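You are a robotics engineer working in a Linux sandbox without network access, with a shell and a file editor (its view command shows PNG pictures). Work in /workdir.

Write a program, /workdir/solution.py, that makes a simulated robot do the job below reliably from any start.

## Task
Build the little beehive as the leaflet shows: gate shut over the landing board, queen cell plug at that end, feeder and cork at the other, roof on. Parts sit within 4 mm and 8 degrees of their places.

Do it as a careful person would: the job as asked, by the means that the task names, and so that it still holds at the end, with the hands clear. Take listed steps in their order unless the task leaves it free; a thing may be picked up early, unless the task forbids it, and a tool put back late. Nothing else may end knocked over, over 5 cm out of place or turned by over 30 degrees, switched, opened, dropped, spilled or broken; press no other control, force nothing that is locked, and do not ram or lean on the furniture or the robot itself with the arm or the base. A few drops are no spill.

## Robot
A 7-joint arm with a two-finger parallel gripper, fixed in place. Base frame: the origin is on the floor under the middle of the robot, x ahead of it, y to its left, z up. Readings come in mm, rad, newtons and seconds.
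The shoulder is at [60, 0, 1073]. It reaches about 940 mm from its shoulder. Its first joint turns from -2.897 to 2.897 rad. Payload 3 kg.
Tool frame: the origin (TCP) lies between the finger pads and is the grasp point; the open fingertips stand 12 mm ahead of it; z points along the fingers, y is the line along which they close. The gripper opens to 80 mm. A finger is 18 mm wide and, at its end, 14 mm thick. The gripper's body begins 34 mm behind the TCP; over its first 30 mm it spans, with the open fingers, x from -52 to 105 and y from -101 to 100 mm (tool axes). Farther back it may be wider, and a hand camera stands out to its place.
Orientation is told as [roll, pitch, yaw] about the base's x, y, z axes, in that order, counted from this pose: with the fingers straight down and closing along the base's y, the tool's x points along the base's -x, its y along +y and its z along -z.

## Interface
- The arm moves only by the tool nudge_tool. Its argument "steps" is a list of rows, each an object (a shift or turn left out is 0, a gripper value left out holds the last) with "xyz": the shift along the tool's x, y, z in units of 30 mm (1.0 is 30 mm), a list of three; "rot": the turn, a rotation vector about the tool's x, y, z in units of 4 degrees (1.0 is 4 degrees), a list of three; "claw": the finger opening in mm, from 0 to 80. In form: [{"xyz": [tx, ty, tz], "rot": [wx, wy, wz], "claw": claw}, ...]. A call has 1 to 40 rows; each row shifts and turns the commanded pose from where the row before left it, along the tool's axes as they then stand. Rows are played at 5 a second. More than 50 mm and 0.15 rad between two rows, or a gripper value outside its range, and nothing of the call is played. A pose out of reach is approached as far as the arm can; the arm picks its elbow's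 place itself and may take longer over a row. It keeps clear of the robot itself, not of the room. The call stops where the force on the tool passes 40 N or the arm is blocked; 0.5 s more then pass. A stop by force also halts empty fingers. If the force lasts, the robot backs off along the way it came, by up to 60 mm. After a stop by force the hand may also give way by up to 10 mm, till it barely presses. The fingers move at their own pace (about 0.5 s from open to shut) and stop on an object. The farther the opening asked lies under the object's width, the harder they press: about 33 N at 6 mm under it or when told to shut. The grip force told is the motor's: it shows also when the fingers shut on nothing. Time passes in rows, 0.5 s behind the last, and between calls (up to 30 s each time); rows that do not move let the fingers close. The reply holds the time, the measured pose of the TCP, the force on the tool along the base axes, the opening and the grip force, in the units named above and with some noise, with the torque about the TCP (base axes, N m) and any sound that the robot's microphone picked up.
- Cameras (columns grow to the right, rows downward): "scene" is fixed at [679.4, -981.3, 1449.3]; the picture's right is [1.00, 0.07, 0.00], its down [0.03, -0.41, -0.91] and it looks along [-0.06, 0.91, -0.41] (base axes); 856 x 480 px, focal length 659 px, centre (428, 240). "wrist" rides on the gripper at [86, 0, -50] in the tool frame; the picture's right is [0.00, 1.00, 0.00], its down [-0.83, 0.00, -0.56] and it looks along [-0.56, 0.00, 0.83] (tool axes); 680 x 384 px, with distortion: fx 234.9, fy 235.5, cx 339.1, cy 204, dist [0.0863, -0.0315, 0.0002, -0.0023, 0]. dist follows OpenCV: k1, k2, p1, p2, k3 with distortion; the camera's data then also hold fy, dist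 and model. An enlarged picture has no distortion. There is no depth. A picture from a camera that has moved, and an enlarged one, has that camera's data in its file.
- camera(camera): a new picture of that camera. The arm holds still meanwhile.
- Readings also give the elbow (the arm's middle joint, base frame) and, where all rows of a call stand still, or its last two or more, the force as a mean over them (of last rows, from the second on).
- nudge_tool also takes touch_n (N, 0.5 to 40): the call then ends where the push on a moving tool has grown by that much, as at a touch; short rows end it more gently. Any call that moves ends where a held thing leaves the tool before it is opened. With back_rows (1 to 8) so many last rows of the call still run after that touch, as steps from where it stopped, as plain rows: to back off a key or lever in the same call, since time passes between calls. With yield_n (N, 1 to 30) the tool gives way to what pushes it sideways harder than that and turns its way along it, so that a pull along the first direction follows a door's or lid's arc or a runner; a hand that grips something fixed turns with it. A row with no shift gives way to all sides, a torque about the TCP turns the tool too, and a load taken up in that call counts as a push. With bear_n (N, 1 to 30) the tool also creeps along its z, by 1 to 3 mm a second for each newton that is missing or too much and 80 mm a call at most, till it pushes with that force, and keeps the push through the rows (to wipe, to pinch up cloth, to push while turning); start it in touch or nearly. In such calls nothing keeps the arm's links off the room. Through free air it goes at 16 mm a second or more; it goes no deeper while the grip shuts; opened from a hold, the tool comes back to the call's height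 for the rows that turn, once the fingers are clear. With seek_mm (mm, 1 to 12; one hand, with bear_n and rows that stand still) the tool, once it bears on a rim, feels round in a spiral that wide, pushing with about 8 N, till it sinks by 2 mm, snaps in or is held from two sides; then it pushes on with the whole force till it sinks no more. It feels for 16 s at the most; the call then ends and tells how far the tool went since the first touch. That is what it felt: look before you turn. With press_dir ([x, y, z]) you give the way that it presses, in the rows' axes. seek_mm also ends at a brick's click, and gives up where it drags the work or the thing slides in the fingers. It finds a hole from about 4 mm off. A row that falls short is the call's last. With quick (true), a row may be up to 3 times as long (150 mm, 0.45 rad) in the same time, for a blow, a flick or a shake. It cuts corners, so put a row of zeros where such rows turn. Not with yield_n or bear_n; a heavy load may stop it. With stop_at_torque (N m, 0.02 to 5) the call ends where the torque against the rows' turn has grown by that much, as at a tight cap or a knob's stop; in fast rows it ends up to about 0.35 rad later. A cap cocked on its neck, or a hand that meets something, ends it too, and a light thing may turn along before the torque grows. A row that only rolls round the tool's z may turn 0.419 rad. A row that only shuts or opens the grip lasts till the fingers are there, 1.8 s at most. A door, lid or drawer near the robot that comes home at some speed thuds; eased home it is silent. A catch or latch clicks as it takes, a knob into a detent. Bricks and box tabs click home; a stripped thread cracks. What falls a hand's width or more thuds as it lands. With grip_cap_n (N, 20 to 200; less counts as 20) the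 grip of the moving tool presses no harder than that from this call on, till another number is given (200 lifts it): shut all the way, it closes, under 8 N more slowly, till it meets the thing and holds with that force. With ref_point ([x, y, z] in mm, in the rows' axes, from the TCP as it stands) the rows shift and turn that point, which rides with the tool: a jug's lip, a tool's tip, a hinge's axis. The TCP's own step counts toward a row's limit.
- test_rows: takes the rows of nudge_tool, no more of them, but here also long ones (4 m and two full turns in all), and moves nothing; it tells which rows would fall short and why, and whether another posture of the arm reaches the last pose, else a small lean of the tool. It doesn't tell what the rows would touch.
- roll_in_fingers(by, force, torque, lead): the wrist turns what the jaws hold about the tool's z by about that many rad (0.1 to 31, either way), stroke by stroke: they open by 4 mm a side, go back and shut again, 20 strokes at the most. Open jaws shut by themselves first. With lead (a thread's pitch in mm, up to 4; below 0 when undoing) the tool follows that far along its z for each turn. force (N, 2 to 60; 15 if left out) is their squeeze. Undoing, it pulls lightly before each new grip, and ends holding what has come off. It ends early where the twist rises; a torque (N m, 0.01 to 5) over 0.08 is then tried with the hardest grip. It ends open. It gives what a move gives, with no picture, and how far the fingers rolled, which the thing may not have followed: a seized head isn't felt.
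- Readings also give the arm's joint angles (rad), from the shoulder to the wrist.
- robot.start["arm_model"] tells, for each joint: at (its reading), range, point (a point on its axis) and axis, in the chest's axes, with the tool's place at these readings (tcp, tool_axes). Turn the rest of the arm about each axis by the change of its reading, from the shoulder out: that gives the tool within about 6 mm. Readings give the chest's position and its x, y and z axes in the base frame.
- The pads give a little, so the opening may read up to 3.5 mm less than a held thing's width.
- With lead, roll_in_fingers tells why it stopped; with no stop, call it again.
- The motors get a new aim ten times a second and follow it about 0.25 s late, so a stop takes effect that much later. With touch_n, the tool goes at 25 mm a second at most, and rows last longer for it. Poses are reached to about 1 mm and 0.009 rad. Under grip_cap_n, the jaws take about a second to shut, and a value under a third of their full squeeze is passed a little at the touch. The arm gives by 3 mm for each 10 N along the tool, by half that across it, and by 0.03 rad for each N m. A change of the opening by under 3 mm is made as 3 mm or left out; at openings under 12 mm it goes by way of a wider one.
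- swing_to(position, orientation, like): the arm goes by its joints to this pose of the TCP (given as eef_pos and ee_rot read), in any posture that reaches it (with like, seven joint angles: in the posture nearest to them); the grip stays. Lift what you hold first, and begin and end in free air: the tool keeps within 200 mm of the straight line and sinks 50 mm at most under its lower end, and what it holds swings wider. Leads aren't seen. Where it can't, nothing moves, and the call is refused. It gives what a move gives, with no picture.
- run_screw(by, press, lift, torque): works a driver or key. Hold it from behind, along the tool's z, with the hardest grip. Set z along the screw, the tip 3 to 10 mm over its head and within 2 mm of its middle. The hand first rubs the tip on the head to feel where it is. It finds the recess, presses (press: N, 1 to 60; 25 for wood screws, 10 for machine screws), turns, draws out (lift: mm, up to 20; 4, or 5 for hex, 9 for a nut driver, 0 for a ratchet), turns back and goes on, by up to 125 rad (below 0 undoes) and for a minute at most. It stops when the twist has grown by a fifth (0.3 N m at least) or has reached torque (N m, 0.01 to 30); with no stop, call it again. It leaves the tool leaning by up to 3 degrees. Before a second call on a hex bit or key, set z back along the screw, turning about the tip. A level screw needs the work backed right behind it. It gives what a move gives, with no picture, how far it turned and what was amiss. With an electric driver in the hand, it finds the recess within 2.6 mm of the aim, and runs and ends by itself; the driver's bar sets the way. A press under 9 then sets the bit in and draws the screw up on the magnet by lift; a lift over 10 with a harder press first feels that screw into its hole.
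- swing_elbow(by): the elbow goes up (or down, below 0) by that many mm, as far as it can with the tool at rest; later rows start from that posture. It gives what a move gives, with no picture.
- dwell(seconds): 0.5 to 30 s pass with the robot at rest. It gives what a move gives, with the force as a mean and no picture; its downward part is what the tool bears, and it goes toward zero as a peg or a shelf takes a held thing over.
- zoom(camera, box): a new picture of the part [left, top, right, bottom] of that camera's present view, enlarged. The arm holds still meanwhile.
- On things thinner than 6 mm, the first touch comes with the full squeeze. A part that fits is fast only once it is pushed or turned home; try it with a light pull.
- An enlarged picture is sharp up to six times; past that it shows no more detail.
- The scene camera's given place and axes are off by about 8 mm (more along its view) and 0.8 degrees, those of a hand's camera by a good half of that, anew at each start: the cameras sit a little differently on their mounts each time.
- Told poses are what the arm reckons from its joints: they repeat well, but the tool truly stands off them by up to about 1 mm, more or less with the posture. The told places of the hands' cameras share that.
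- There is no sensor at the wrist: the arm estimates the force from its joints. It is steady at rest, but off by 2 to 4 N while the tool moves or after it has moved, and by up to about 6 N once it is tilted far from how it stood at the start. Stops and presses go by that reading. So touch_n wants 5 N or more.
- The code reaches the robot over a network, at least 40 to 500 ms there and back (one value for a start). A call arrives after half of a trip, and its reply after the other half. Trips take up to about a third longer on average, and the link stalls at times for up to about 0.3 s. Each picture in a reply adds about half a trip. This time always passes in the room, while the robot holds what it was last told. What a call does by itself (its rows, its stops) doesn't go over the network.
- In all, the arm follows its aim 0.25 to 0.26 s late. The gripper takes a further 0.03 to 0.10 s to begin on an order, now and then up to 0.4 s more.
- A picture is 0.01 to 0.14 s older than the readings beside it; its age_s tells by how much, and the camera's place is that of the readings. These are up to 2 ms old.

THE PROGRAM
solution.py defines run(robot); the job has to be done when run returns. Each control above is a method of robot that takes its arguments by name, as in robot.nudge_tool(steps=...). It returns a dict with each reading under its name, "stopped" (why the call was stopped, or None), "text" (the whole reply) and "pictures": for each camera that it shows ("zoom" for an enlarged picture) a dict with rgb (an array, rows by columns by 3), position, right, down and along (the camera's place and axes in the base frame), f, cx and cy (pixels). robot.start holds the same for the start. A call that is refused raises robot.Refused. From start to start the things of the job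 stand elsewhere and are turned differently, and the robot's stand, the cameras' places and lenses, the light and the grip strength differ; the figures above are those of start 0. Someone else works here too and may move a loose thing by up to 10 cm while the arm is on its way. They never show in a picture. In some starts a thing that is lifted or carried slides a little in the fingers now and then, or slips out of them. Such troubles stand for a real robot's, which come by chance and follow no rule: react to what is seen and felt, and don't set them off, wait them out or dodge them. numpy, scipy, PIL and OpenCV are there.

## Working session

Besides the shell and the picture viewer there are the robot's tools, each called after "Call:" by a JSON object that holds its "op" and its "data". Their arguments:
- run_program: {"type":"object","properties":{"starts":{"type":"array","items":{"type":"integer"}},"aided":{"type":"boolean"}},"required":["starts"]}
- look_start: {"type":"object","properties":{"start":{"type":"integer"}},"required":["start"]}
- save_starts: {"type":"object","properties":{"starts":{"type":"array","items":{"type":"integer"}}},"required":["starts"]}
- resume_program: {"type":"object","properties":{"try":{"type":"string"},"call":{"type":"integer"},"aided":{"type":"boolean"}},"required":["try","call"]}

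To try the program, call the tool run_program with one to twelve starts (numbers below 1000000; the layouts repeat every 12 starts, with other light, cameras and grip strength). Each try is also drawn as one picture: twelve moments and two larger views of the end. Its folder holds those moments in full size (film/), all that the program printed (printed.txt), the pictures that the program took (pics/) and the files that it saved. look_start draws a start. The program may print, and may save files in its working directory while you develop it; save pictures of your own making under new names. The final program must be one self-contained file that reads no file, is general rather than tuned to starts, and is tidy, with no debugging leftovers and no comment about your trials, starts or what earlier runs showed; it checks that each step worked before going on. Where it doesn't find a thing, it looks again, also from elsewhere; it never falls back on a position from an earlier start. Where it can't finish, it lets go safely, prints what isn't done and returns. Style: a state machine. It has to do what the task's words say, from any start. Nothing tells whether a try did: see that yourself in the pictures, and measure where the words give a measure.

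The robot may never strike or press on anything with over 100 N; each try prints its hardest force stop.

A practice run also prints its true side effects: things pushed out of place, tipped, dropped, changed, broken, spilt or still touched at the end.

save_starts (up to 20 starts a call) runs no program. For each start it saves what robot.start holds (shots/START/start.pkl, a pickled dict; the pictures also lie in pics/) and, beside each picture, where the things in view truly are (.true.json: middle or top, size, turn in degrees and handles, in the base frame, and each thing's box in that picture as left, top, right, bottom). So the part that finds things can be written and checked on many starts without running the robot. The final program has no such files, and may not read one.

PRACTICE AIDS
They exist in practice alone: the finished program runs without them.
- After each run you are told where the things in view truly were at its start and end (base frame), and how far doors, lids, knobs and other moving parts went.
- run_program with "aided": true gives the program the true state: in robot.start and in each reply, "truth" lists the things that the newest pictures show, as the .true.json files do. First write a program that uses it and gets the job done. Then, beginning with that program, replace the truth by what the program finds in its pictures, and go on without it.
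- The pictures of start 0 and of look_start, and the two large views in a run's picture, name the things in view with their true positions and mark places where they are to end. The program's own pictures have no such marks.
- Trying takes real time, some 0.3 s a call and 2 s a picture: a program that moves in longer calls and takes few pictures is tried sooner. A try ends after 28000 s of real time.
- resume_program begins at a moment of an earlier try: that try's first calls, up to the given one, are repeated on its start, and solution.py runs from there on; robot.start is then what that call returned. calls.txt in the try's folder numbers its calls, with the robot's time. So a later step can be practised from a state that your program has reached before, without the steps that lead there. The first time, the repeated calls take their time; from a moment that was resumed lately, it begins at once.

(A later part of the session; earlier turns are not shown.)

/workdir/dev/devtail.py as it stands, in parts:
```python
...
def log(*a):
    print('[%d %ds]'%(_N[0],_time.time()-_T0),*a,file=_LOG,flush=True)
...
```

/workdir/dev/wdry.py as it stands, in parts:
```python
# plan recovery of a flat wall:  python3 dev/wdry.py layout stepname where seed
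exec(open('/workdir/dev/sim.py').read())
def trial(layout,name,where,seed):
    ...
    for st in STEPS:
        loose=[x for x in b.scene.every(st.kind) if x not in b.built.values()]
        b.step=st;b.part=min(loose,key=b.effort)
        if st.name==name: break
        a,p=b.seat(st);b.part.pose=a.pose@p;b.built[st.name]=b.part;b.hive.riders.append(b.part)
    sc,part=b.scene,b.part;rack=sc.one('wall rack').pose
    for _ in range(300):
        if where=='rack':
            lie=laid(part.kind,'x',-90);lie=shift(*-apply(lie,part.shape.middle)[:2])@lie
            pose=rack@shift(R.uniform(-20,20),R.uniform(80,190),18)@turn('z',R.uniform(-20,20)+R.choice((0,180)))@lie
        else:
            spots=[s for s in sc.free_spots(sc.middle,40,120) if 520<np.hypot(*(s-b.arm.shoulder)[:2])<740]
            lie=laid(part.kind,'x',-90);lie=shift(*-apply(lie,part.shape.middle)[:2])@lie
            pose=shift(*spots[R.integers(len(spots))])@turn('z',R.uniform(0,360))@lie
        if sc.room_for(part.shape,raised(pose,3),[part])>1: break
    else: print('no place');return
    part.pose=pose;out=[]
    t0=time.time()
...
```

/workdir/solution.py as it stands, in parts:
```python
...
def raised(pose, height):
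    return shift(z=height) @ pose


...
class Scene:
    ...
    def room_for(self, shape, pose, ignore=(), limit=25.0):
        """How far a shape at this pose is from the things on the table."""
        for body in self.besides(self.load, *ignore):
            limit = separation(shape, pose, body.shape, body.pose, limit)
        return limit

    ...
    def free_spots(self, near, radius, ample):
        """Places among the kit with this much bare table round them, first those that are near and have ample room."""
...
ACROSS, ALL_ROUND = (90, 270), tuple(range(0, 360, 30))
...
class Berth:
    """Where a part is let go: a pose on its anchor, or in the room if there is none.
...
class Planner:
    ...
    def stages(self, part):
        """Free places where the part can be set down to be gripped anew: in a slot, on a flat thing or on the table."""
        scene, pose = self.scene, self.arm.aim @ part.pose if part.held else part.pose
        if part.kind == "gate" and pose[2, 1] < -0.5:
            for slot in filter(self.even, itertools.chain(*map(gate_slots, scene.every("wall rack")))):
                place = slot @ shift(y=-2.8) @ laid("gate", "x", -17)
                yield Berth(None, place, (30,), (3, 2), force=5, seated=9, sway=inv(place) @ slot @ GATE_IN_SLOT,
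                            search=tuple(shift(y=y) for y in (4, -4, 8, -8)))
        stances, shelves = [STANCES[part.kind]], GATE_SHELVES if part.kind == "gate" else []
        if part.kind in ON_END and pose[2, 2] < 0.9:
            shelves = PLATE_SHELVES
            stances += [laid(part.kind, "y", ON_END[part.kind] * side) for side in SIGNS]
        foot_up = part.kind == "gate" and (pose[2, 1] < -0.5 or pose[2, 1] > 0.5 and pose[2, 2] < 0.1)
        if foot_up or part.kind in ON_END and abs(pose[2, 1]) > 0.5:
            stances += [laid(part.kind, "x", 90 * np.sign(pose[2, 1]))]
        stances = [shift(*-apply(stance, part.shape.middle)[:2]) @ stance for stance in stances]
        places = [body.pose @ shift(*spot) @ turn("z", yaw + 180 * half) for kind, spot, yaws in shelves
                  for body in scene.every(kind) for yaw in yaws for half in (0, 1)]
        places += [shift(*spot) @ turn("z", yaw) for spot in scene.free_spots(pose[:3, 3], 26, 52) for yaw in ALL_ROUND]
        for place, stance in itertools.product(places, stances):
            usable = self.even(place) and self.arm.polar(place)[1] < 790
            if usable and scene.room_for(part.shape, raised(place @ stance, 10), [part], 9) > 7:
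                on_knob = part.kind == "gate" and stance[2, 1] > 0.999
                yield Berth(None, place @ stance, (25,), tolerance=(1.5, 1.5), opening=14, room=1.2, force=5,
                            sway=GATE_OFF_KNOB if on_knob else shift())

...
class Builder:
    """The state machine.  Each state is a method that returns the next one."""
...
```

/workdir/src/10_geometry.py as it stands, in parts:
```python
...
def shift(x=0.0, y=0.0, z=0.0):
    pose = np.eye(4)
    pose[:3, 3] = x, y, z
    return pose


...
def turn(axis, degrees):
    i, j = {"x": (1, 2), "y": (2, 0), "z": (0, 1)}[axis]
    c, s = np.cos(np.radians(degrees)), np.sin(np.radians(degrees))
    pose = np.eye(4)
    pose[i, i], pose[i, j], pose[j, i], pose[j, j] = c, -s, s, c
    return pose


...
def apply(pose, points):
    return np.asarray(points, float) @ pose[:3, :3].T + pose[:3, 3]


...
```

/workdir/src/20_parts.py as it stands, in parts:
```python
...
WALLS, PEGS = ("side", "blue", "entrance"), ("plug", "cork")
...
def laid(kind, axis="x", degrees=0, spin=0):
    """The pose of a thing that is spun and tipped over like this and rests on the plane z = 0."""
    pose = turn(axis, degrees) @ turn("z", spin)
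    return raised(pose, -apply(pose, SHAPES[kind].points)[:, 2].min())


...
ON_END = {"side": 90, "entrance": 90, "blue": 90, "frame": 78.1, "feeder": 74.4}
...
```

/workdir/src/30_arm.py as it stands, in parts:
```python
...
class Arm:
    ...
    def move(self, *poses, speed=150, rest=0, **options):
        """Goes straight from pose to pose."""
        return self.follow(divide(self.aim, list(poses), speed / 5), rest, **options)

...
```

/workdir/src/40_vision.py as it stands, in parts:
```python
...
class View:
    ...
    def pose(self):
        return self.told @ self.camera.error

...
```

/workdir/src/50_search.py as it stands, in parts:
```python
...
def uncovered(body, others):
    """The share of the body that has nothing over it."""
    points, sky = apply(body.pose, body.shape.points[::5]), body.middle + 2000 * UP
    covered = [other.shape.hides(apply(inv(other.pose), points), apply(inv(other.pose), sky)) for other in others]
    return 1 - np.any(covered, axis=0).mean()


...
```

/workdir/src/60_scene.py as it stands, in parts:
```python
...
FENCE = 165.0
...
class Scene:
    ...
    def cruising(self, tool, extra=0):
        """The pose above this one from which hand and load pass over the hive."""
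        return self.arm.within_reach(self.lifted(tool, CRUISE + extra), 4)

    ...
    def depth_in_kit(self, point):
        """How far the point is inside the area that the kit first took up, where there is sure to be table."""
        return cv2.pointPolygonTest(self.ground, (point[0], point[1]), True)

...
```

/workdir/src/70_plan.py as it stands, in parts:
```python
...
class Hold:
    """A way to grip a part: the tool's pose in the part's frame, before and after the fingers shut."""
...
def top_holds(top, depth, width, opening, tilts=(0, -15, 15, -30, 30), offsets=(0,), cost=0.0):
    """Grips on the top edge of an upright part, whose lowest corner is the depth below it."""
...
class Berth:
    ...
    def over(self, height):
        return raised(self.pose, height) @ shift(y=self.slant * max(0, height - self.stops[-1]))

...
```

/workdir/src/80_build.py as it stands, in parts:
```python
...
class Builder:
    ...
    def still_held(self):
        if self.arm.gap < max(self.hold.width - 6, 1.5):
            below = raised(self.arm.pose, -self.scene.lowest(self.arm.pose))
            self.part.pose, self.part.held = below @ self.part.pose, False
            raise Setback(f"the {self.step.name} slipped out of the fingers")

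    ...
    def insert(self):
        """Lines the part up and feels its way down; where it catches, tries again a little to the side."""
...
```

```bash
cd /workdir; grep -n -A75 "INJECT first cover" runs/048_start202/log.txt | grep -v elbow | cut -c1-200 | head -60
```

```text
454:[522 1046s] INJECT first cover 13 of 16 low 177
455-[523 1047s] SETBACK  injected
456-[523 1047s] STATE recover first cover
457-[523 1047s] SETBACK  the first cover slipped out of the fingers
458-[523 1047s] STATE recover first cover
461-[544 1091s]   refind cover [819. 126. 793.] (0.5, array([816., 125., 747.]), array([ 0., -0.,  1.]))
462-[554 1118s]   refind cover [667. 286. 921.] (np.float64(0.57), array([665., 241., 851.]), array([ 0.84, -0.  ,  0.54]))
465-[565 1143s]   refind cover [617. 367. 885.] (0.36, array([579., 445., 749.]), array([ 0., -0.,  1.]))
470-[595 1216s]   refind cover [750. 461. 809.] (np.float64(0.31), array([763., 515., 777.]), array([-0.01, -0.92,  0.4 ]))
471-[605 1249s]   refind cover [842. 366. 796.] (0.28, array([869., 377., 750.]), array([0., 0., 1.]))
472-[610 1267s]   refind cover [235. 706. 747.] (np.float64(0.57), array([226., 693., 819.]), array([ 0.68, -0.7 , -0.22]))
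473-[610 1267s] SETBACK  the cover is not in sight
474-[610 1267s] STATE recover first cover
479-[632 1316s]   refind cover [764. 203. 849.] (np.float64(0.82), array([766., 245., 748.]), array([0.  , 0.01, 1.  ]))
480-[632 1317s]   refound cover [766. 245. 748.] up [0.   0.01 1.  ]
481-[632 1317s] STATE locate first cover
482-[632 1317s] STATE plan first cover
483-[632 1326s]   RESCUE None
484-[632 1331s] STATE haul first cover
485-[632 1331s]   haul [ -74.   -74.2  148.  -180.     0.     0. ] [-43.47  11.65   0.  ]
486-[635 1344s]   confirm hive 0.65 [ 0.49  0.06 -0.08]
487-[639 1359s]   hauled 30.0 [ 2.4 -3.3 -1.9] [-43.78  12.92   0.89]
488-[646 1371s]   confirm hive 0.68 [ 2.08 -1.12 -0.05]
489-[646 1371s] STATE locate first cover
490-[646 1371s] STATE plan first cover
491-[647 1372s]   route hold [  0.   0.  17.   0. 180.   0.] tool polar [ 19.12 747.24 757.74  -0.     0.    28.74] berth hive [ 31.63 608.49 877.37  -0.     0.   104.09]
492-[647 1372s] STATE grasp first cover
493-[650 1375s]   sight cover 0.87 [-0.09  0.03 -0.81  0.05  0.01  0.02]
494-[653 1381s]   gap 56.7 squeeze 22.7
495-[655 1388s]   in hand 0.59 [ 0.24 -1.01  1.06  0.    0.05  0.24]
496-[655 1388s] STATE carry first cover
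499-[658 1405s]   confirm hive 0.15 [ 1.88  3.56 -1.03]
500-[658 1405s] SETBACK  the hive is not where it was
501-[658 1405s] STATE recover first cover
502-[659 1407s] STATE carry first cover
503-[660 1414s]   stop: stopped in row 17: the force on the tool passed its limit at 40 N (the readings are from after the stop); the commanded pose is now the measured one [-1.3 -0.7  1.5]
504-[660 1414s]   off [ 19.12 747.16 792.77   0.     0.    28.76] [ -1.43   1.55 -64.43  -0.52  -0.13  -0.3 ] [ 56.  69. 148.] [ 0.48  0.89 -0.2   1.28  0.2   0.99 -0.6 ]
505-[660 1414s] SETBACK  the arm did not arrive (stopped in row 17: the force on the tool passed its limit at 40 N (the readings are from after the stop); the commanded pose is now the measured one)
506-[660 1414s] STATE recover first cover
507-[661 1418s] STATE carry first cover
508-[662 1422s]   stop: stopped in row 7: the force on the tool passed its limit at 50 N (the readings are from after the stop); the commanded pose is now the measured one [-1.3  2.3  6. ]
509-[662 1422s]   off [ 19.12 747.16 792.77   0.     0.    28.76] [ -6.12   3.22 -56.63  -5.46  -1.29  -0.88] [ 56.  69. 148.] [ 0.41  0.93 -0.12  1.22  0.23  1.04 -0.64]
510-[662 1422s] SETBACK  the arm did not arrive (stopped in row 7: the force on the tool passed its limit at 50 N (the readings are from after the stop); the commanded pose is now the measured one)
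511-[662 1422s] STATE recover first cover
512-[663 1427s] STATE carry first cover
513-[664 1435s]   stop: stopped in row 6: the force on the tool passed its limit at 40 N (the readings are from after the stop); the commanded pose is now the measured one [-0.4  1.2  0.5]
514-[664 1435s]   off [ 19.12 747.16 792.77   0.     0.    28.76] [  1.78  -1.62 -64.53  -0.24   0.1    0.27] [ 56.  69. 148.] [ 0.44  0.88 -0.15  1.29  0.14  0.98 -0.57]
515-[664 1435s] SETBACK  the arm did not arrive (stopped in row 6: the force on the tool passed its limit at 40 N (the readings are from after the stop); the commanded pose is now the measured one)
516-[664 1435s] STATE recover first cover
517-[665 1439s] STATE carry first cover
518-[666 1442s]   stop: stopped in row 6: the force on the tool passed its limit at 40 N (the readings are from after the stop); the commanded pose is now the measured one [-1.8 -1.   0.5]
519-[666 1442s]   off [ 19.12 747.16 792.77   0.     0.    28.76] [ -0.06   1.12 -65.13  -0.07  -0.01   0.27] [ 56.  69. 148.] [ 0.43  0.88 -0.13  1.3   0.13  0.98 -0.56]
520-[666 1442s] SETBACK  the arm did not arrive (stopped in row 6: the force on the tool passed its limit at 40 N (the readings are from after the stop); the commanded pose is now the measured one)
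521-[666 1442s] STATE recover first cover
522-[667 1446s] STATE carry first cover
523-[668 1450s]   stop: stopped in row 6: the force on the tool passed its limit at 40 N (the readings are from after the stop); the commanded pose is now the measured one [-1.5 -0.3  0.7]
524-[668 1450s]   off [ 19.12 747.16 792.77   0.     0.    28.76] [ -0.89   0.66 -65.03  -0.18  -0.01   0.27] [ 56.  69. 148.] [ 0.42  0.88 -0.12  1.29  0.12  0.98 -0.55]
525-[668 1450s] SETBACK  the arm did not arrive (stopped in row 6: the force on the tool passed its limit at 40 N (the readings are from after the stop); the commanded pose is now the measured one)
526-[668 1450s] STATE recover first cover
527-[669 1454s] STATE carry first cover
```

View /workdir/runs/048_start202/film.png

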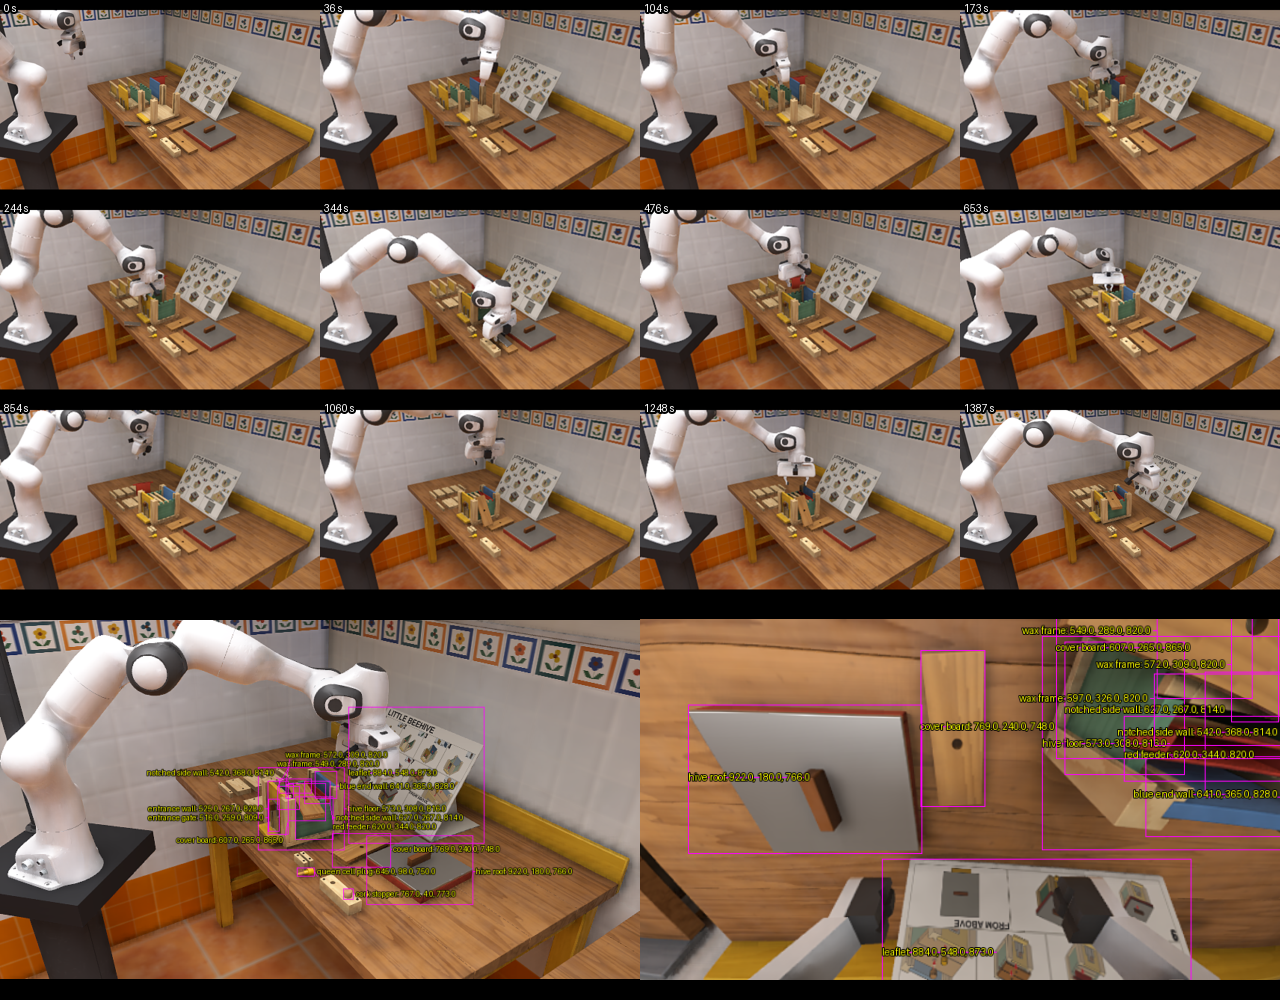

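```bash
cd /workdir; grep -A14 "INJECT feeder" runs/048_start199/log.txt | grep -v -E "elbow|STATE" | cut -c1-200; echo; grep -B8 -A1 "missed the queen" runs/048_start199/log.txt | grep -v -E "elbow|STATE" | cut -c1-200 | head -24; echo; grep -A32 "INJECT roof" runs/048_start208/log.txt | grep -v -E "elbow|STATE" | cut -c1-200; echo;  grep -A70 "INJECT second cover" runs/048_start210/log.txt | grep -v -E "elbow|STATE" | cut -c1-200
```

```text
[364 682s] INJECT feeder 9 of 22 low 176
[365 682s] SETBACK  injected
[365 682s] SETBACK  the feeder slipped out of the fingers
[385 723s]   refind feeder [627. 772. 751.] (np.float64(0.83), array([625., 771., 752.]), array([-0.01, -1.  ,  0.05]))
[385 723s]   refound feeder [625. 771. 752.] up [-0.01 -1.    0.05]
[385 751s]   RESCUE None
[385 751s] SETBACK  there is no grip on the feeder
[405 813s]   refind feeder [623. 766. 756.] (np.float64(0.85), array([625., 771., 753.]), array([-0.  , -1.  ,  0.05]))
[405 813s]   refound feeder [625. 771. 753.] up [-0.   -1.    0.05]

[669 1626s]   sight plug 0.91 [-0.03 -0.41  0.12 -0.36  0.17  0.08]
[670 1636s]   route hold [  0.     4.     7.    69.28  69.28 -69.28] tool polar [ 12.65 655.06 754.6   -0.     0.   122.82] berth None [  9.71 625.24 754.59   0.    -0.    20.29]
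[673 1638s]   sight plug 0.89 [-0.02  0.17 -0.7   0.16  0.16 -0.16]
[676 1641s]   gap 0.0 squeeze 25.6
[678 1643s] SETBACK  the fingers missed the queen cell plug
--
[706 1759s]   RESCUE 25.132158964961263
[706 1759s]   route hold [  -9.46    4.41    4.4    16.5  -118.98  118.31] tool polar [ 12.21 735.12 754.98  -0.    -0.   -42.21] berth None [ 10.72 641.5  754.98   0.    -0.    49.28]
[710 1764s]   sight plug 0.92 [-1.1   0.28  0.09  0.34 -0.21 -0.46]
[713 1768s]   gap 13.4 squeeze 32.8
[715 1769s] SETBACK  the fingers missed the queen cell plug
--
[743 1878s]   RESCUE 24.42429095936876
[743 1878s]   route hold [ -10.94    4.38    3.7    12.67 -120.95  121.47] tool polar [ 12.23 739.69 755.05   0.    -0.   -34.73] berth None [ 10.68 641.05 755.05   0.     0.    49.32]
[747 1881s]   sight plug 0.95 [-1.12  0.43 -0.16 -0.24 -0.07  0.09]
[750 1884s]   gap 13.4 squeeze 33.0
[752 1886s] SETBACK  the fingers missed the queen cell plug

[861 1615s] INJECT roof 12 of 18 low 176
[862 1617s] SETBACK  injected
[862 1617s] SETBACK  the roof slipped out of the fingers
[883 1660s]   refind roof [749. 140. 766.] (0.8, array([739., 139., 769.]), array([ 0., -0.,  1.]))
[883 1660s]   refound roof [739. 139. 769.] up [ 0. -0.  1.]
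[884 1663s]   route hold [  0.    0.   43.5   0.  180.    0. ] tool polar [ 11.56 692.63 786.04   0.01  -0.   129.31] berth hive [ 34.16 574.19 913.09  -0.     0.   103.63]
[887 1666s]   sight roof 0.69 [-0.28  1.45 -1.48  0.14  0.05  0.05]
[890 1669s]   gap 0.0 squeeze 28.2
[892 1670s] SETBACK  the fingers missed the roof
[914 1712s]   refind roof [758. 141. 768.] (0.78, array([738., 139., 769.]), array([-0.01, -0.  ,  1.  ]))
[914 1713s]   refound roof [738. 139. 769.] up [-0.01 -0.    1.  ]
[915 1716s]   route hold [   0.     0.    43.5 -180.     0.     0. ] tool polar [ 11.63 691.97 786.1   -0.    -0.   -50.81] berth hive [ 34.18 574.4  913.1   -0.     0.   103.62]
[919 1722s]   sight roof 0.68 [-6.45 -2.61 -3.45  0.1  -0.34  0.12]
[921 1723s]   sight roof 0.77 [ 1.57 -0.07 -1.35  0.01  0.03 -0.1 ]
[924 1726s]   gap 0.0 squeeze 28.1
[926 1727s] SETBACK  the fingers missed the roof

[600 1096s] INJECT second cover 10 of 21 low 176
[601 1096s] SETBACK  injected
[601 1096s] SETBACK  the second cover slipped out of the fingers
[623 1136s]   refind cover [747. 391. 745.] (np.float64(0.92), array([749., 391., 747.]), array([ 0.  , -0.01, -1.  ]))
[623 1136s]   refound cover [749. 391. 747.] up [ 0.   -0.01 -1.  ]
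[624 1145s]   RESCUE 60.0458704863056
[624 1145s]   route hold [  5.59   0.09  -1.2  -43.92   5.16 162.57] tool polar [  29.23  788.53  756.4     0.49   -0.19 -111.73] berth None [ 24.05 644.09 831.36   0.64   0.46 125.95]
[629 1154s]   sight cover 0.97 [ 0.15  0.66  0.11  0.05 -0.03 -0.06]
[632 1157s]   gap 56.2 squeeze 24.5
[634 1162s]   SWUNG 0.6 [-0.45  0.05 -0.07 -0.1  -0.6   0.13]
[634 1162s]   in hand 0.08 [-0.32  0.09 -0.26 -0.14 -0.68  0.21]
[639 1180s]   SWUNG 0.6 [-0.03  0.08 -0.54 -0.01 -0.56 -0.07]
[639 1180s]   in hand 0.10 [ 0.01  0.09 -0.59 -0.03 -0.59 -0.1 ]
[639 1180s]   line 30 miss [1.05 1.29] [ 0.9   0.86 -0.9   0.07 -0.18 -0.3 ]
[640 1183s]   stop: stopped in row 11: the force on the tool changed by as much as was asked; the commanded pose now lies on the row's line, as far along as the tool got [-1.6 -1.5 -1.4]
[640 1183s]   off [ 24.08 645.12 830.94   0.63   0.45 126.09] [-1.18 -0.02 -1.44 -0.18 -0.04  0.01] [ 51. 107.  64.] [ 0.13  0.97  0.2   1.24  0.37  1.52 -2.46]
[640 1183s]   down [0. 0. 0.] height 1.9 [-1.6 -1.5 -1.4]
[663 1224s]   refind cover [811. 373. 822.] (np.float64(0.36), array([828., 448., 770.]), array([-0.05, -0.83,  0.56]))
[673 1257s]   refind cover [535. 357. 863.] (np.float64(0.8), array([528., 363., 864.]), array([ 0., -0.,  1.]))
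[673 1258s]   refound cover [528. 363. 864.] up [ 0. -0.  1.]
[673 1272s]   RESCUE None
[673 1284s]   haul [ -74.    74.2  148.  -180.     0.     0. ] [-80.   0.   0.]
[676 1297s]   confirm hive 0.65 [-0.06 -0.88 -0.04]
[680 1316s]   hauled 30.0 [ 2.8 -1.2 -0.3] [-78.89   0.08  -0.26]
[687 1327s]   confirm hive 0.68 [0.65 1.83 0.72]
[688 1328s]   route hold [  45.    0.   17. -180.    0.    0.] tool polar [ 33.68 603.67 872.86  -0.    -0.   106.73] berth hive [ 39.48 595.52 895.37   0.04  -0.24 101.57]
[691 1331s]   sight cover 0.36 [-5.91  2.43  0.28 -0.    0.01  0.32]
[691 1331s] SETBACK  the cover is not where it was
[704 1354s]   refind cover [528. 363. 864.] (np.float64(0.88), array([614., 276., 748.]), array([ 0.,  0., -1.]))
[704 1354s]   refound cover [614. 276. 748.] up [ 0.  0. -1.]
[705 1378s]   RESCUE 57.92911664513986
[705 1378s]   route hold [ -4.96   0.03  -0.47 -67.46   2.38 162.15] tool polar [ 26.87 616.13 756.35   0.66   0.43 -56.87] berth None [ 32.39 672.86 817.69   0.7    0.36 117.61]
[710 1385s]   sight cover 0.84 [-0.58  0.96  1.27 -0.02  0.13 -0.02]
[713 1389s]   gap 56.2 squeeze 25.0
[715 1391s]   SLID
[715 1391s]   in hand 0.88 [-5.15 -0.38 -3.54  1.22 -1.02 -1.87]
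[720 1404s]   in hand 0.76 [-5.12 -0.24 -3.44  1.28 -1.41 -1.77]
[720 1404s]   line 30 miss [0.24 0.74] [-0.23  0.69  1.33 -0.03  0.07 -0.03]
[721 1407s]   down [0. 0. 0.] height -0.7 [-2.8 -0.5 -0.4]
```

```bash
cd /workdir; cat dev/mont.py | head -20; a=$(ls runs/048_start199/*refind_feeder* | tail -1); b=$(ls runs/048_start208/*sight_roof* | tail -1); c=$(ls runs/048_start210/*refind_cover* | tail -1); d=$(ls runs/048_start199/*sight_plug* | sed -n 2p); echo $a $b $c $d; python3 dev/mont.py 2 0.8 $a $b $c $d; grep -n "def uncovered" -A12 src/50_search.py
```

```text
import sys
from PIL import Image, ImageDraw
def mont(fs,out,cols=2,scale=1.0):
    ims=[Image.open(f).convert('RGB') if isinstance(f,str) else Image.fromarray(f) for f in fs]
    if scale!=1: ims=[i.resize((int(i.width*scale),int(i.height*scale)),Image.LANCZOS) for i in ims]
    w=max(i.width for i in ims);h=max(i.height for i in ims)
    W=Image.new('RGB',(w*cols,h*((len(ims)+cols-1)//cols)))
    for k,i in enumerate(ims):
        W.paste(i,(w*(k%cols),h*(k//cols)))
        if isinstance(fs[k],str): ImageDraw.Draw(W).text((w*(k%cols)+3,h*(k//cols)+3),fs[k].split('/')[-1],fill=(0,255,255))
    W.save(out)
if __name__=='__main__':
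    mont(sys.argv[3:],'/tmp/m.png',int(sys.argv[1]),float(sys.argv[2]))
runs/048_start199/v507_refind_feeder.jpg runs/048_start208/v987_sight_roof.jpg runs/048_start210/v961_refind_cover.jpg runs/048_start199/v628_sight_plug.jpg
271:def uncovered(body, others):
272-    """The share of the body that has nothing over it."""
273-    points, sky = apply(body.pose, body.shape.points[::5]), body.middle + 2000 * UP
274-    covered = [other.shape.hides(apply(inv(other.pose), points), apply(inv(other.pose), sky)) for other in others]
275-    return 1 - np.any(covered, axis=0).mean()
276-
277-
278-def search_fallen(model, views, others, low, high):
279-    """Ways in which a thing like the model may lie, lean or hang between the corners, each with its merit."""
280-    found = []
281-    for pose in tumbles(model.shape, views, others, low, high):
282-        body = model.twin(pose)
283-        for doubt in (4, 2):
```

View /tmp/m.png

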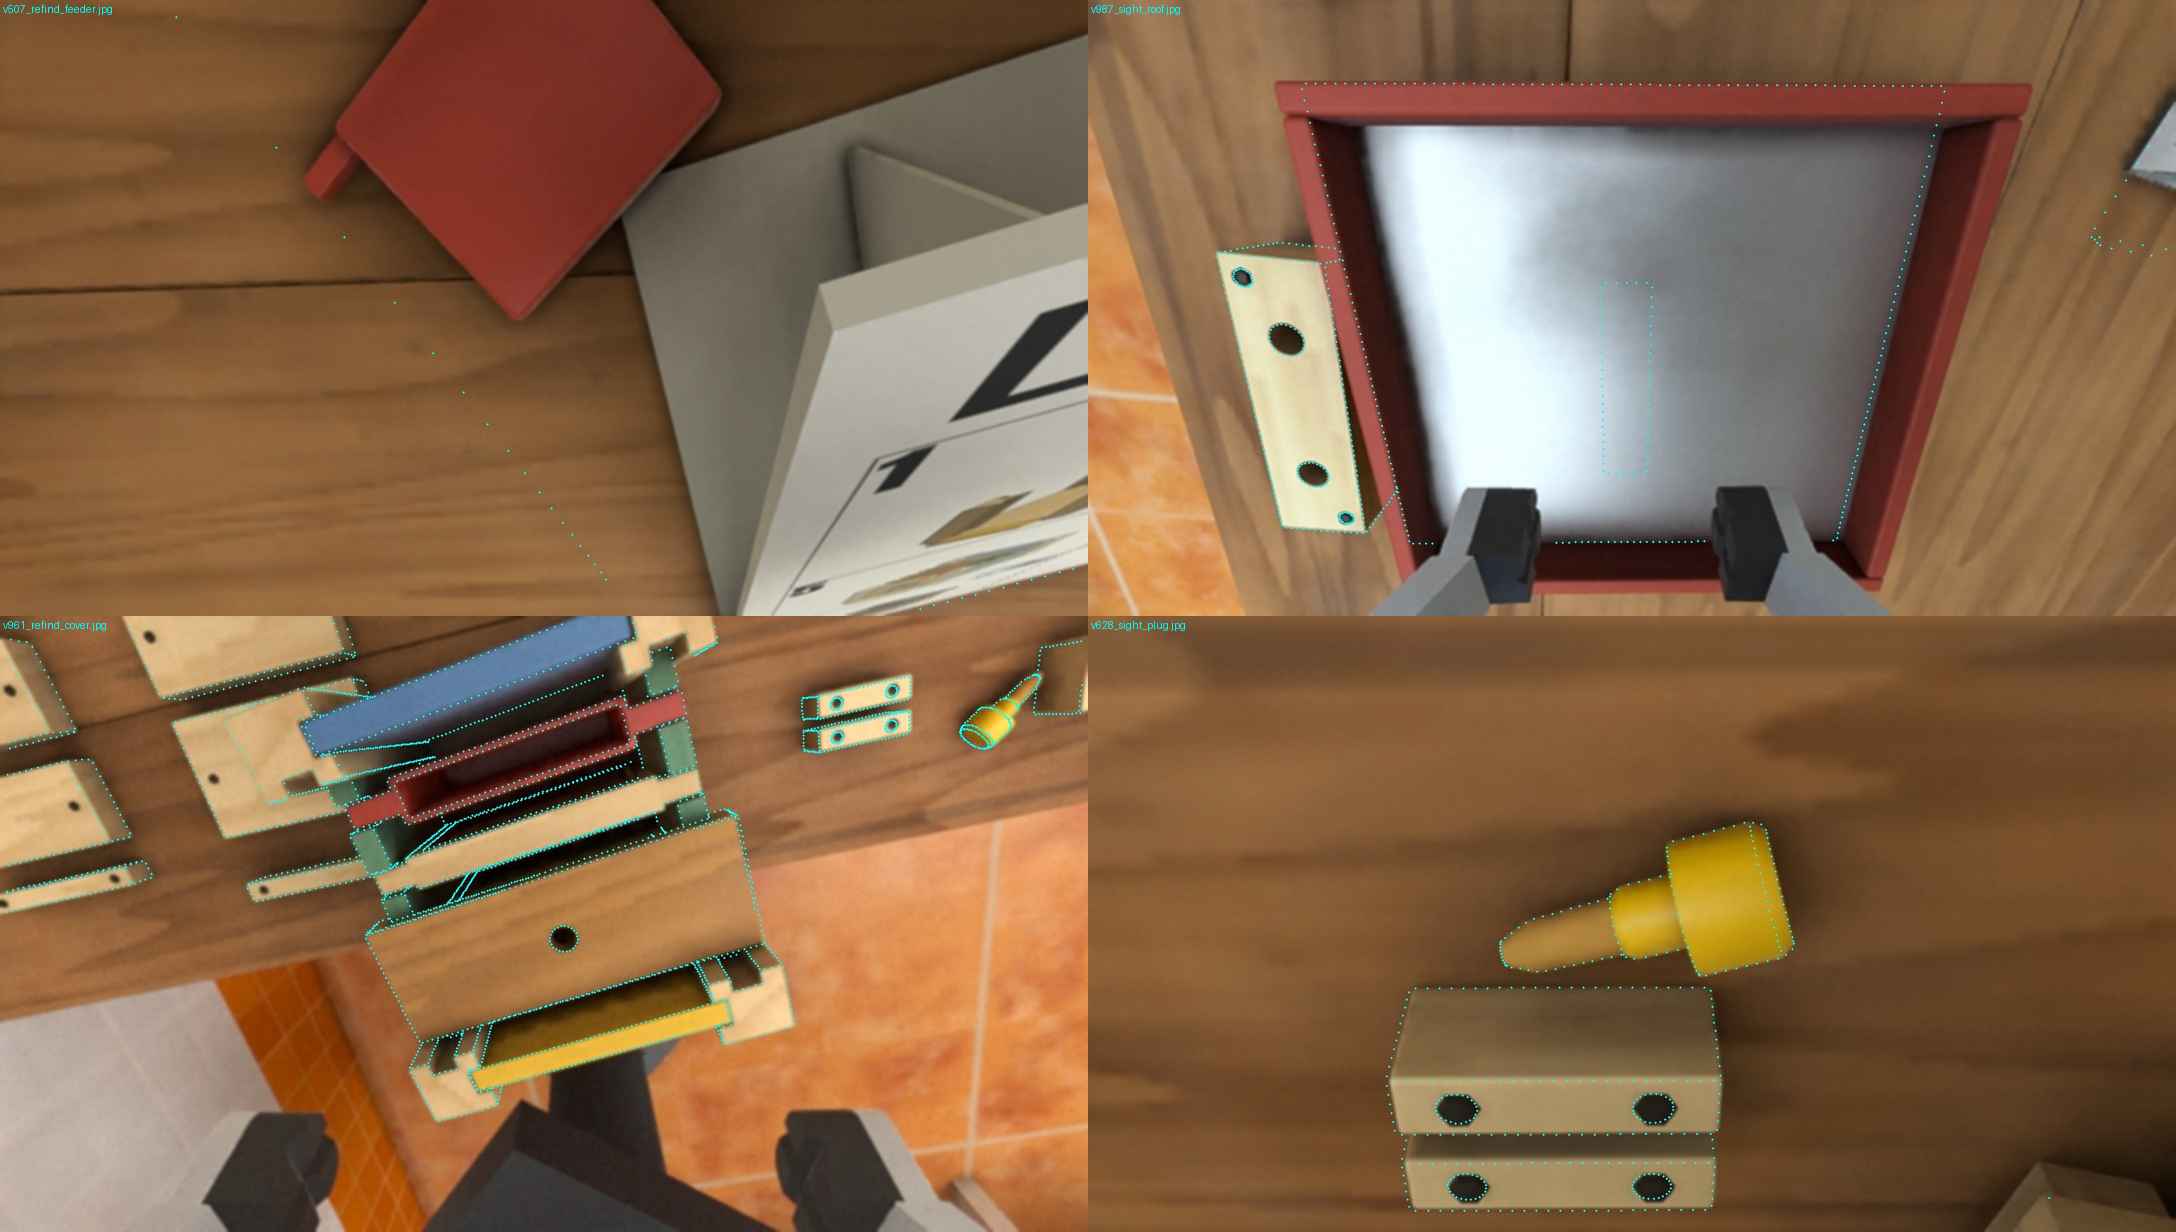

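```bash
cd /workdir; python3 - <<'E'
import sys; sys.path.insert(0,'/workdir/dev'); from ed import sub
sub('60_','''        found = [(merit * min(1, uncovered(other, others) / (0.3 if body.kind in PEGS else 0.7)), other)
                 for merit, other in found if self.depth_in_kit(other.middle) > -FENCE]
''','''        alike = [other.middle for other in others if other.kind == body.kind and not other.lost]
        found = [(merit * min(1, uncovered(other, others) / (0.3 if body.kind in PEGS else 0.7)), other)
                 for merit, other in found if self.depth_in_kit(other.middle) > -FENCE
                 and all(np.linalg.norm(other.middle - place) > 10 for place in alike)]
''')
sub('70_','''min(scene.depth_in_kit(part.middle) - 1, -30):''','''min(scene.depth_in_kit(part.middle) - 1, 55 if part.kind == "hive" else -30):''')
sub('80_','''        if scene.load:
            self.still_held()
            arm.move(scene.cruising(arm.aim), speed=60)
''','''        if scene.load:
            self.still_held()
            if arm.stopped and not self.berth.anchor:
                self.planner.uneven.append(self.berth.pose)
            arm.move(scene.cruising(arm.aim), speed=60)
''')
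sub('70_','''def gate_holds():''','''def cover_holds():
    """Grips across a cover; those aslant, from either face, stand it on end and so turn it over."""
    aslant = top_holds(15.8, 14.2, 57, 67, (-35, 35, -45, 45, -55, 55), (0, -40, 40), 4)
    return top_holds(15.8, 10.8, 57, 67, (0, -15, 15), (0, -25, 25, -45, 45)) + aslant + [
        Hold(shift(z=15.8) @ turn("x", 180) @ hold.pose, 57, 67, hold.cost)
        for hold in aslant + top_holds(15.8, 14.2, 57, 67, (0,), (0, -40, 40), 4)]


def gate_holds():''')
sub('70_','''    "cover": top_holds(15.8, 10.8, 57, 67, (0, -15, 15), (0, -25, 25, -45, 45)),''','''    "cover": cover_holds(),''')
sub('20_','''"frame": 78.1, "feeder": 74.4}''','''"frame": 78.1, "feeder": 74.4, "cover": 90}''')
sub('70_','''        if foot_up or part.kind in ON_END and abs(pose[2, 1]) > 0.5:
            stances += [laid(part.kind, "x", 90 * np.sign(pose[2, 1]))]
''','''        if foot_up or part.kind in ON_END and abs(pose[2, 1]) > 0.5:
            stances += [laid(part.kind, "x", 90 * np.sign(pose[2, 1]))]
        if part.kind == "cover" and pose[2, 2] < -0.5:
            stances += [laid("cover", "x", 180)]
''')
E
sed -n 215,310p src/50_search.py; grep -n "class Body" -A42 src/10_geometry.py
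```

```text
    return (edge_share(body, views, others) + 0.5 * paint) * min(1, shown / enough) * vivid


def best_views(body, views, others, count):
    """The views that show most of the body."""
    points = apply(body.pose, body.shape.points[::5])
    worth = [view.shows(points, others).mean() * view.focal / np.linalg.norm(view.pose[:3, 3] - body.middle)
             for view in views]
    return [views[k] for k in np.argsort(worth)[::-1][:count] if worth[k] > 0.1 * max(worth)]


def gate_slots(rack):
    """The side walls' slots in their rack, either way round; the gate can be stood up in them."""
    return [rack.pose @ shift(y=slot) @ turn("z", yaw) for slot in RACKS["wall rack"]["side"] for yaw in (0, 180)]


def guesses(kind, chart, others, count, fallen):
    """Poses worth trying: in the holders that the thing belongs in, and wherever the chart suggests."""
    for other in others:
        if other.kind == "block" and kind in PEGS:
            yield from (other.pose @ shift(30 * side, 0, BLOCK_TOP) for side in SIGNS)
        if {other.kind, kind} == {"gate", "stand"} and other.pose[2, 2] > 0.9:
            yield from (levelled(other.pose) @ turn("z", yaw) for yaw in (0, 180))
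        if (other.kind, kind) == ("wall rack", "gate"):
            yield from (slot @ GATE_IN_SLOT for slot in gate_slots(other))
        for slot, yaw in itertools.product(RACKS.get(kind, {}).get(other.kind, ()), (0, 180)):
            yield levelled(other.pose) @ turn("z", yaw) @ shift(y=-slot)
    for way in range(len(RESTS[kind]) if fallen else USUAL_RESTS.get(kind, 1)):
        for pose in chart.candidates(kind, way, count + (5 if kind in ("hive", "leaflet", *SMALL) else 2)):
            yield pose
            if kind in ("gate", *PEGS):
                middle = shift(*apply(pose, SHAPES[kind].middle))
                yield middle @ turn("z", 180) @ inv(middle) @ pose


def search(model, chart, others, count=1, fallen=False):
    """The things like the model that fit the chart's views best, each with its merit."""
    kind, tried = model.kind, []
    for pose in guesses(kind, chart, others, count, fallen):
        body = model.twin(pose)
        views = best_views(body, chart.views, others, 4)
        if not views:
            continue
        fit(body, views, others, spread(4, 4, 1.5, *[LEANS.get(kind, 0.1)] * 2, 4))
        rise = apply(body.pose, body.shape.points)[:, 2].min() - apply(pose, body.shape.points)[:, 2].min()
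        gaps = {other: separation(body.shape, body.pose, other.shape, other.pose, 12) for other in others}
        if all(gap > -4 for other, gap in gaps.items() if other.kind != "block" or kind not in PEGS):
            on_easel = any(gap < 12 for other, gap in gaps.items() if other.kind == "easel" and kind == "gate")
            tried.append((merit_of(body, views, others) - 0.06 * max(0, abs(rise) - 2.5) - 0.35 * on_easel, body))
    found = []
    for merit, body in sorted(tried, key=lambda pair: -pair[0]):
        if all(np.linalg.norm(body.middle - other.middle) > 40 for _, other in found):
            found.append((merit, body))
    return found[:count]


def uncovered(body, others):
    """The share of the body that has nothing over it."""
    points, sky = apply(body.pose, body.shape.points[::5]), body.middle + 2000 * UP
    covered = [other.shape.hides(apply(inv(other.pose), points), apply(inv(other.pose), sky)) for other in others]
    return 1 - np.any(covered, axis=0).mean()


def search_fallen(model, views, others, low, high):
    """Ways in which a thing like the model may lie, lean or hang between the corners, each with its merit."""
    found = []
    for pose in tumbles(model.shape, views, others, low, high):
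        body = model.twin(pose)
        for doubt in (4, 2):
            fit(body, views, others, spread(*[doubt] * 6))
        if body.kind in PEGS:
            body.pose = body.pose @ turn("z", heading(body.pose[2]) - 90)
        if body.kind == "blue" and body.pose[2, 2] < 0:
            body.pose = body.pose @ shift(z=body.shape.high[2]) @ turn("x", 180)
        gap = apply(body.pose, body.shape.points)[:, 2].min() - low[2]
        for other in others:
            gap = separation(body.shape, body.pose, other.shape, other.pose, gap)
        found.append((merit_of(body, views, others) - 0.05 * np.clip(abs(gap) - 2.5, 0, 8), body))
    return found


def face_rails(wall, views, others):
    """Turns the entrance wall's model round if the rails show on its plain face."""
    spots = np.array([(22 * a, -5.6, z) for a in SIGNS for z in (30, 37, 44, 51)])
    yellow = []
    for side in SIGNS:
        points, found = apply(wall.pose, spots * (1, side, 1)), [0.35]
        plain = Body("blue", wall.pose)
        for view in views:
            seen = view.shows(points, [plain, *(body for body in others if body is not wall)])
            if seen.any():
                tones = tone(view.sample(view.project(points[seen])[0][None])[0]) - view.camera.table_tone
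                found += list(tones[:, 1])
        yellow.append(np.mean(found))
    if yellow[0] > yellow[1]:
        wall.pose = wall.pose @ turn("z", 180)
```

```bash
cd /workdir; python3 - <<'E'
s=open('dev/wdry.py').read()
s=s.replace("""            lie=laid(part.kind,'x',-90);lie=shift(*-apply(lie,part.shape.middle)[:2])@lie
            pose=shift(*spots""","""            lie=laid(part.kind,'x',180 if where=='over' else -90);lie=shift(*-apply(lie,part.shape.middle)[:2])@lie
            pose=shift(*spots""").replace("<740]","<800]")
open('dev/wdry.py','w').write(s)
E
export OMP_NUM_THREADS=1; timeout 560 python3 dev/wdry.py "range(0,12)" "first cover" over "[0]"
```

```text
0 first cover over 0 [-160.  -77.    0.] 0s STUCK picks=0
1 first cover over 100 [-455.   21.    0.] 24s h69 lean 35->55 up[-1  0  0] z0 | h30 lean 55->35 up[0 0 1] z120 | DONE
2 first cover over 200 [ 44. -61.   0.] 0s STUCK picks=0
3 first cover over 300 [-386.  115.    0.] 12s h69 lean 35->55 up[-1  0  0] z0 | h30 lean 55->35 up[0 0 1] z120 | DONE
4 first cover over 400 [-252.  -37.   -0.] 0s STUCK picks=0
5 first cover over 500 [-485.   51.    0.] 10s h67 lean 35->55 up[-1  0  0] z0 | h30 lean 55->35 up[0 0 1] z120 | DONE
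6 first cover over 600 [-227.  -49.   -0.] 0s STUCK picks=0
7 first cover over 700 [-223.  -80.   -0.] 0s STUCK picks=0
8 first cover over 800 [-204.  151.   -0.] 255s STUCK picks=2
```

```bash
cd /workdir; python3 - <<'E'
import sys; sys.path.insert(0,'/workdir/dev'); from ed import sub
sub('70_','''    if body.kind in ("roof", "cover"):
        return body.pose[2, 2] > 0.9
''','''    if body.kind in ("roof", "cover"):
        return abs(body.pose[2, 2]) > 0.9
''')
sub('70_','''        if part.kind in ("roof", "cover"):
            holds = {hold''','''        if part.kind in ("roof", "cover") and part.pose[2, 2] > 0:
            holds = {hold''')
E
export OMP_NUM_THREADS=1; timeout 570 python3 dev/wdry.py "(0,2,4,6,7,9,10,11)" "first cover" over "[0]"
```

```text
0 first cover over 0 [-160.  -77.    0.] 91s drag cover [-39.  34.] | h103 lean 0->0 up[ 0  0 -1] z0 | h72 lean 35->55 up[1 0 0] z0 | h37 lean 55->35 up[0 0 1] z120 | DONE
2 first cover over 200 [ 44. -61.   0.] 1s STUCK picks=0
4 first cover over 400 [-252.  -37.   -0.] 37s drag cover [ 27. -91.] | h67 lean 35->55 up[-1  0  0] z0 | h30 lean 55->35 up[0 0 1] z120 | DONE
6 first cover over 600 [-227.  -49.   -0.] 60s drag cover [-85.  81.] | drag cover [-24.  27.] | h103 lean 0->0 up[ 0  0 -1] z18 | h69 lean 35->55 up[-1  0  0] z0 | h30 lean 55->35 up[0 0 1] z120 | DONE
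7 first cover over 700 [-223.  -80.   -0.] 68s drag cover [ 54. -88.] | drag cover [  4. -16.] | h103 lean 0->0 up[ 0  0 -1] z0 | h69 lean 35->55 up[-1  0  0] z0 | h30 lean 55->35 up[0 0 1] z120 | DONE
```

```bash
cd /workdir; cat > dev/x_flip.py <<'E'
# dev: have the planner lay the first cover on its back, then let the normal program go on
_berths=Builder.berths
FLIPPED=[]
def berths(self):
    if self.step.name!='first cover' or FLIPPED: return _berths(self)
    if self.part.pose[2,2]<-0.9:
        FLIPPED.append(1);log('FLIPPED');self.moves=0;return _berths(self)
    sc=self.scene;lie=laid('cover','x',180)
    places=[shift(*s)@turn('z',y)@lie for s in sc.free_spots(sc.middle,40,100)[:10] for y in ALL_ROUND]
    return [Berth(None,p,(25,),tolerance=(1.5,1.5),opening=10,room=1.2,force=5) for p in places if sc.room_for(self.part.shape,raised(p,10),[self.part],9)>7][:24]
Builder.berths=berths
E
grep CHECKPOINT runs/047_start203/log.txt | sed -n 10p; ./mk "dict(steps=11,ck='/workdir/runs/047_start203/ck$(grep CHECKPOINT runs/047_start203/log.txt | sed -n 10p | awk '{print $4}').pkl')"; sed -i 's/if part.kind in ON_END and pose\[2, 2\] < 0.9:/if part.kind in ON_END and (pose[2, 2] < 0.9 or not FLIPPED):/' solution.py; cat dev/x_flip.py >> solution.py; cat dev/devtail.py | head -60; tail -25 solution.py | grep DEV=
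```

```text
[431 881s] CHECKPOINT 431 9 table 739.9
2739 solution.py
# ---- dev instrumentation
import pickle as _pk, time as _time, os as _os
from PIL import Image as _Im
_LOG=open('log.txt','w');_T0=_time.time();_N=[0];FORCE=[0]
np.set_printoptions(precision=2,suppress=True,linewidth=200)
def log(*a):
    print('[%d %ds]'%(_N[0],_time.time()-_T0),*a,file=_LOG,flush=True)
class _Spy:
    def __init__(s,r): s.r=r;s.start=r.start;s.Refused=r.Refused;s.truth=r.start.get('truth')
    def __getattr__(s,n):
        f=getattr(s.r,n)
        def g(**k):
            _N[0]+=1;rep=f(**k)
            if 'ft_force' in rep: FORCE[0]=np.array(rep['ft_force'])
            if rep.get('truth'): s.truth=rep['truth']
            if rep.get('stopped'): log('  stop:',rep['stopped'],np.round(rep['ft_force'],1))
            if n=='nudge_tool' and ('short' in rep['text'] or DEV.get('verbose')): log('  text:',rep['text'][:300].replace(chr(10),' | '))
            return rep
        return g
def six(T):
    u=untwist(T);return np.r_[u[:3],np.degrees(u[3:])]
def overlay(view,bodies,name,k=2):
    im=cv2.resize(np.clip(view.image,0,255).astype('u1'),None,fx=k,fy=k,interpolation=cv2.INTER_CUBIC)
    for b in bodies:
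        if b.kind in('rack',): continue
        for u in Outline(b,view,bodies).spots(): cv2.circle(im,(int((u[0]+.5)*k),int((u[1]+.5)*k)),1,(255,0,255) if b.held else (0,255,255),-1)
    _Im.fromarray(im).save('v%03d_%s.jpg'%(_N[0],name),quality=88)
def checkpoint(b):
    sc=b.scene;c=sc.camera;ix=sc.bodies.index
    _pk.dump(dict(bodies=[(x.kind,x.pose,[ix(r) for r in x.riders]) for x in sc.bodies],built={k:ix(v) for k,v in b.built.items()},table=sc.table,bearing=sc.bearing,outposts=sc.outposts,ground=sc.ground,
        error=c.error,seat=c.seat,tone=c.table_tone,lens={k:(v if k!='rgb' else np.zeros(v.shape,'u1')) for k,v in c.lens.items()},shoulder=b.arm.shoulder),open('ck%d.pkl'%(_N[0]+_BASE[0]),'wb'))
    log('CHECKPOINT',_N[0]+_BASE[0],len(b.built),'table %.1f'%sc.table)
_BASE=[0]
def restore(robot,path):
    d=_pk.load(open(path,'rb'));_BASE[0]=int(path.split('ck')[-1][:-4])
    rep=robot.dwell(seconds=.5);st=dict(robot.start);st.update(rep)
    st['pictures']=dict(wrist=d['lens'],scene=dict(position=[0,0,2000.],along=[.1,0,-1.]));st['arm_model']=dict(point=[d['shoulder']-st['chest position']]);robot.start=st
    b=Builder(robot);sc=b.scene;c=sc.camera
    sc.bodies=[Body(k if k!='rack' else 'cork',p if k!='rack' else shift(z=-999)) for k,p,_ in d['bodies']]
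    for x,(_,_,r) in zip(sc.bodies,d['bodies']): x.riders=[sc.bodies[i] for i in r]
    b.built={k:sc.bodies[i] for k,i in d['built'].items()};sc.table=d['table'];sc.bearing=d['bearing'];sc.outposts=d['outposts'];sc.ground=d.get('ground',cv2.convexHull(np.float32(sc.outposts)))
    sc.bodies=[x for x in sc.bodies if x.pose[2,3]>0]
    c.error,c.seat,c.table_tone=d['error'],d['seat'],d['tone'];c.seats=[0]*20
    return b
def run(robot):
    robot=_Spy(robot)
    global MOST_SETBACKS
    MOST_SETBACKS=DEV.get('setbacks',MOST_SETBACKS)
    if DEV.get('steps'): del STEPS[DEV['steps']:]
    if DEV.get('ck'): b=restore(robot,DEV['ck']);b.survey=b.choose;b.run()
    else: Builder(robot).run()
DEV=dict(steps=11,ck='/workdir/runs/047_start203/ck431.pkl')
```

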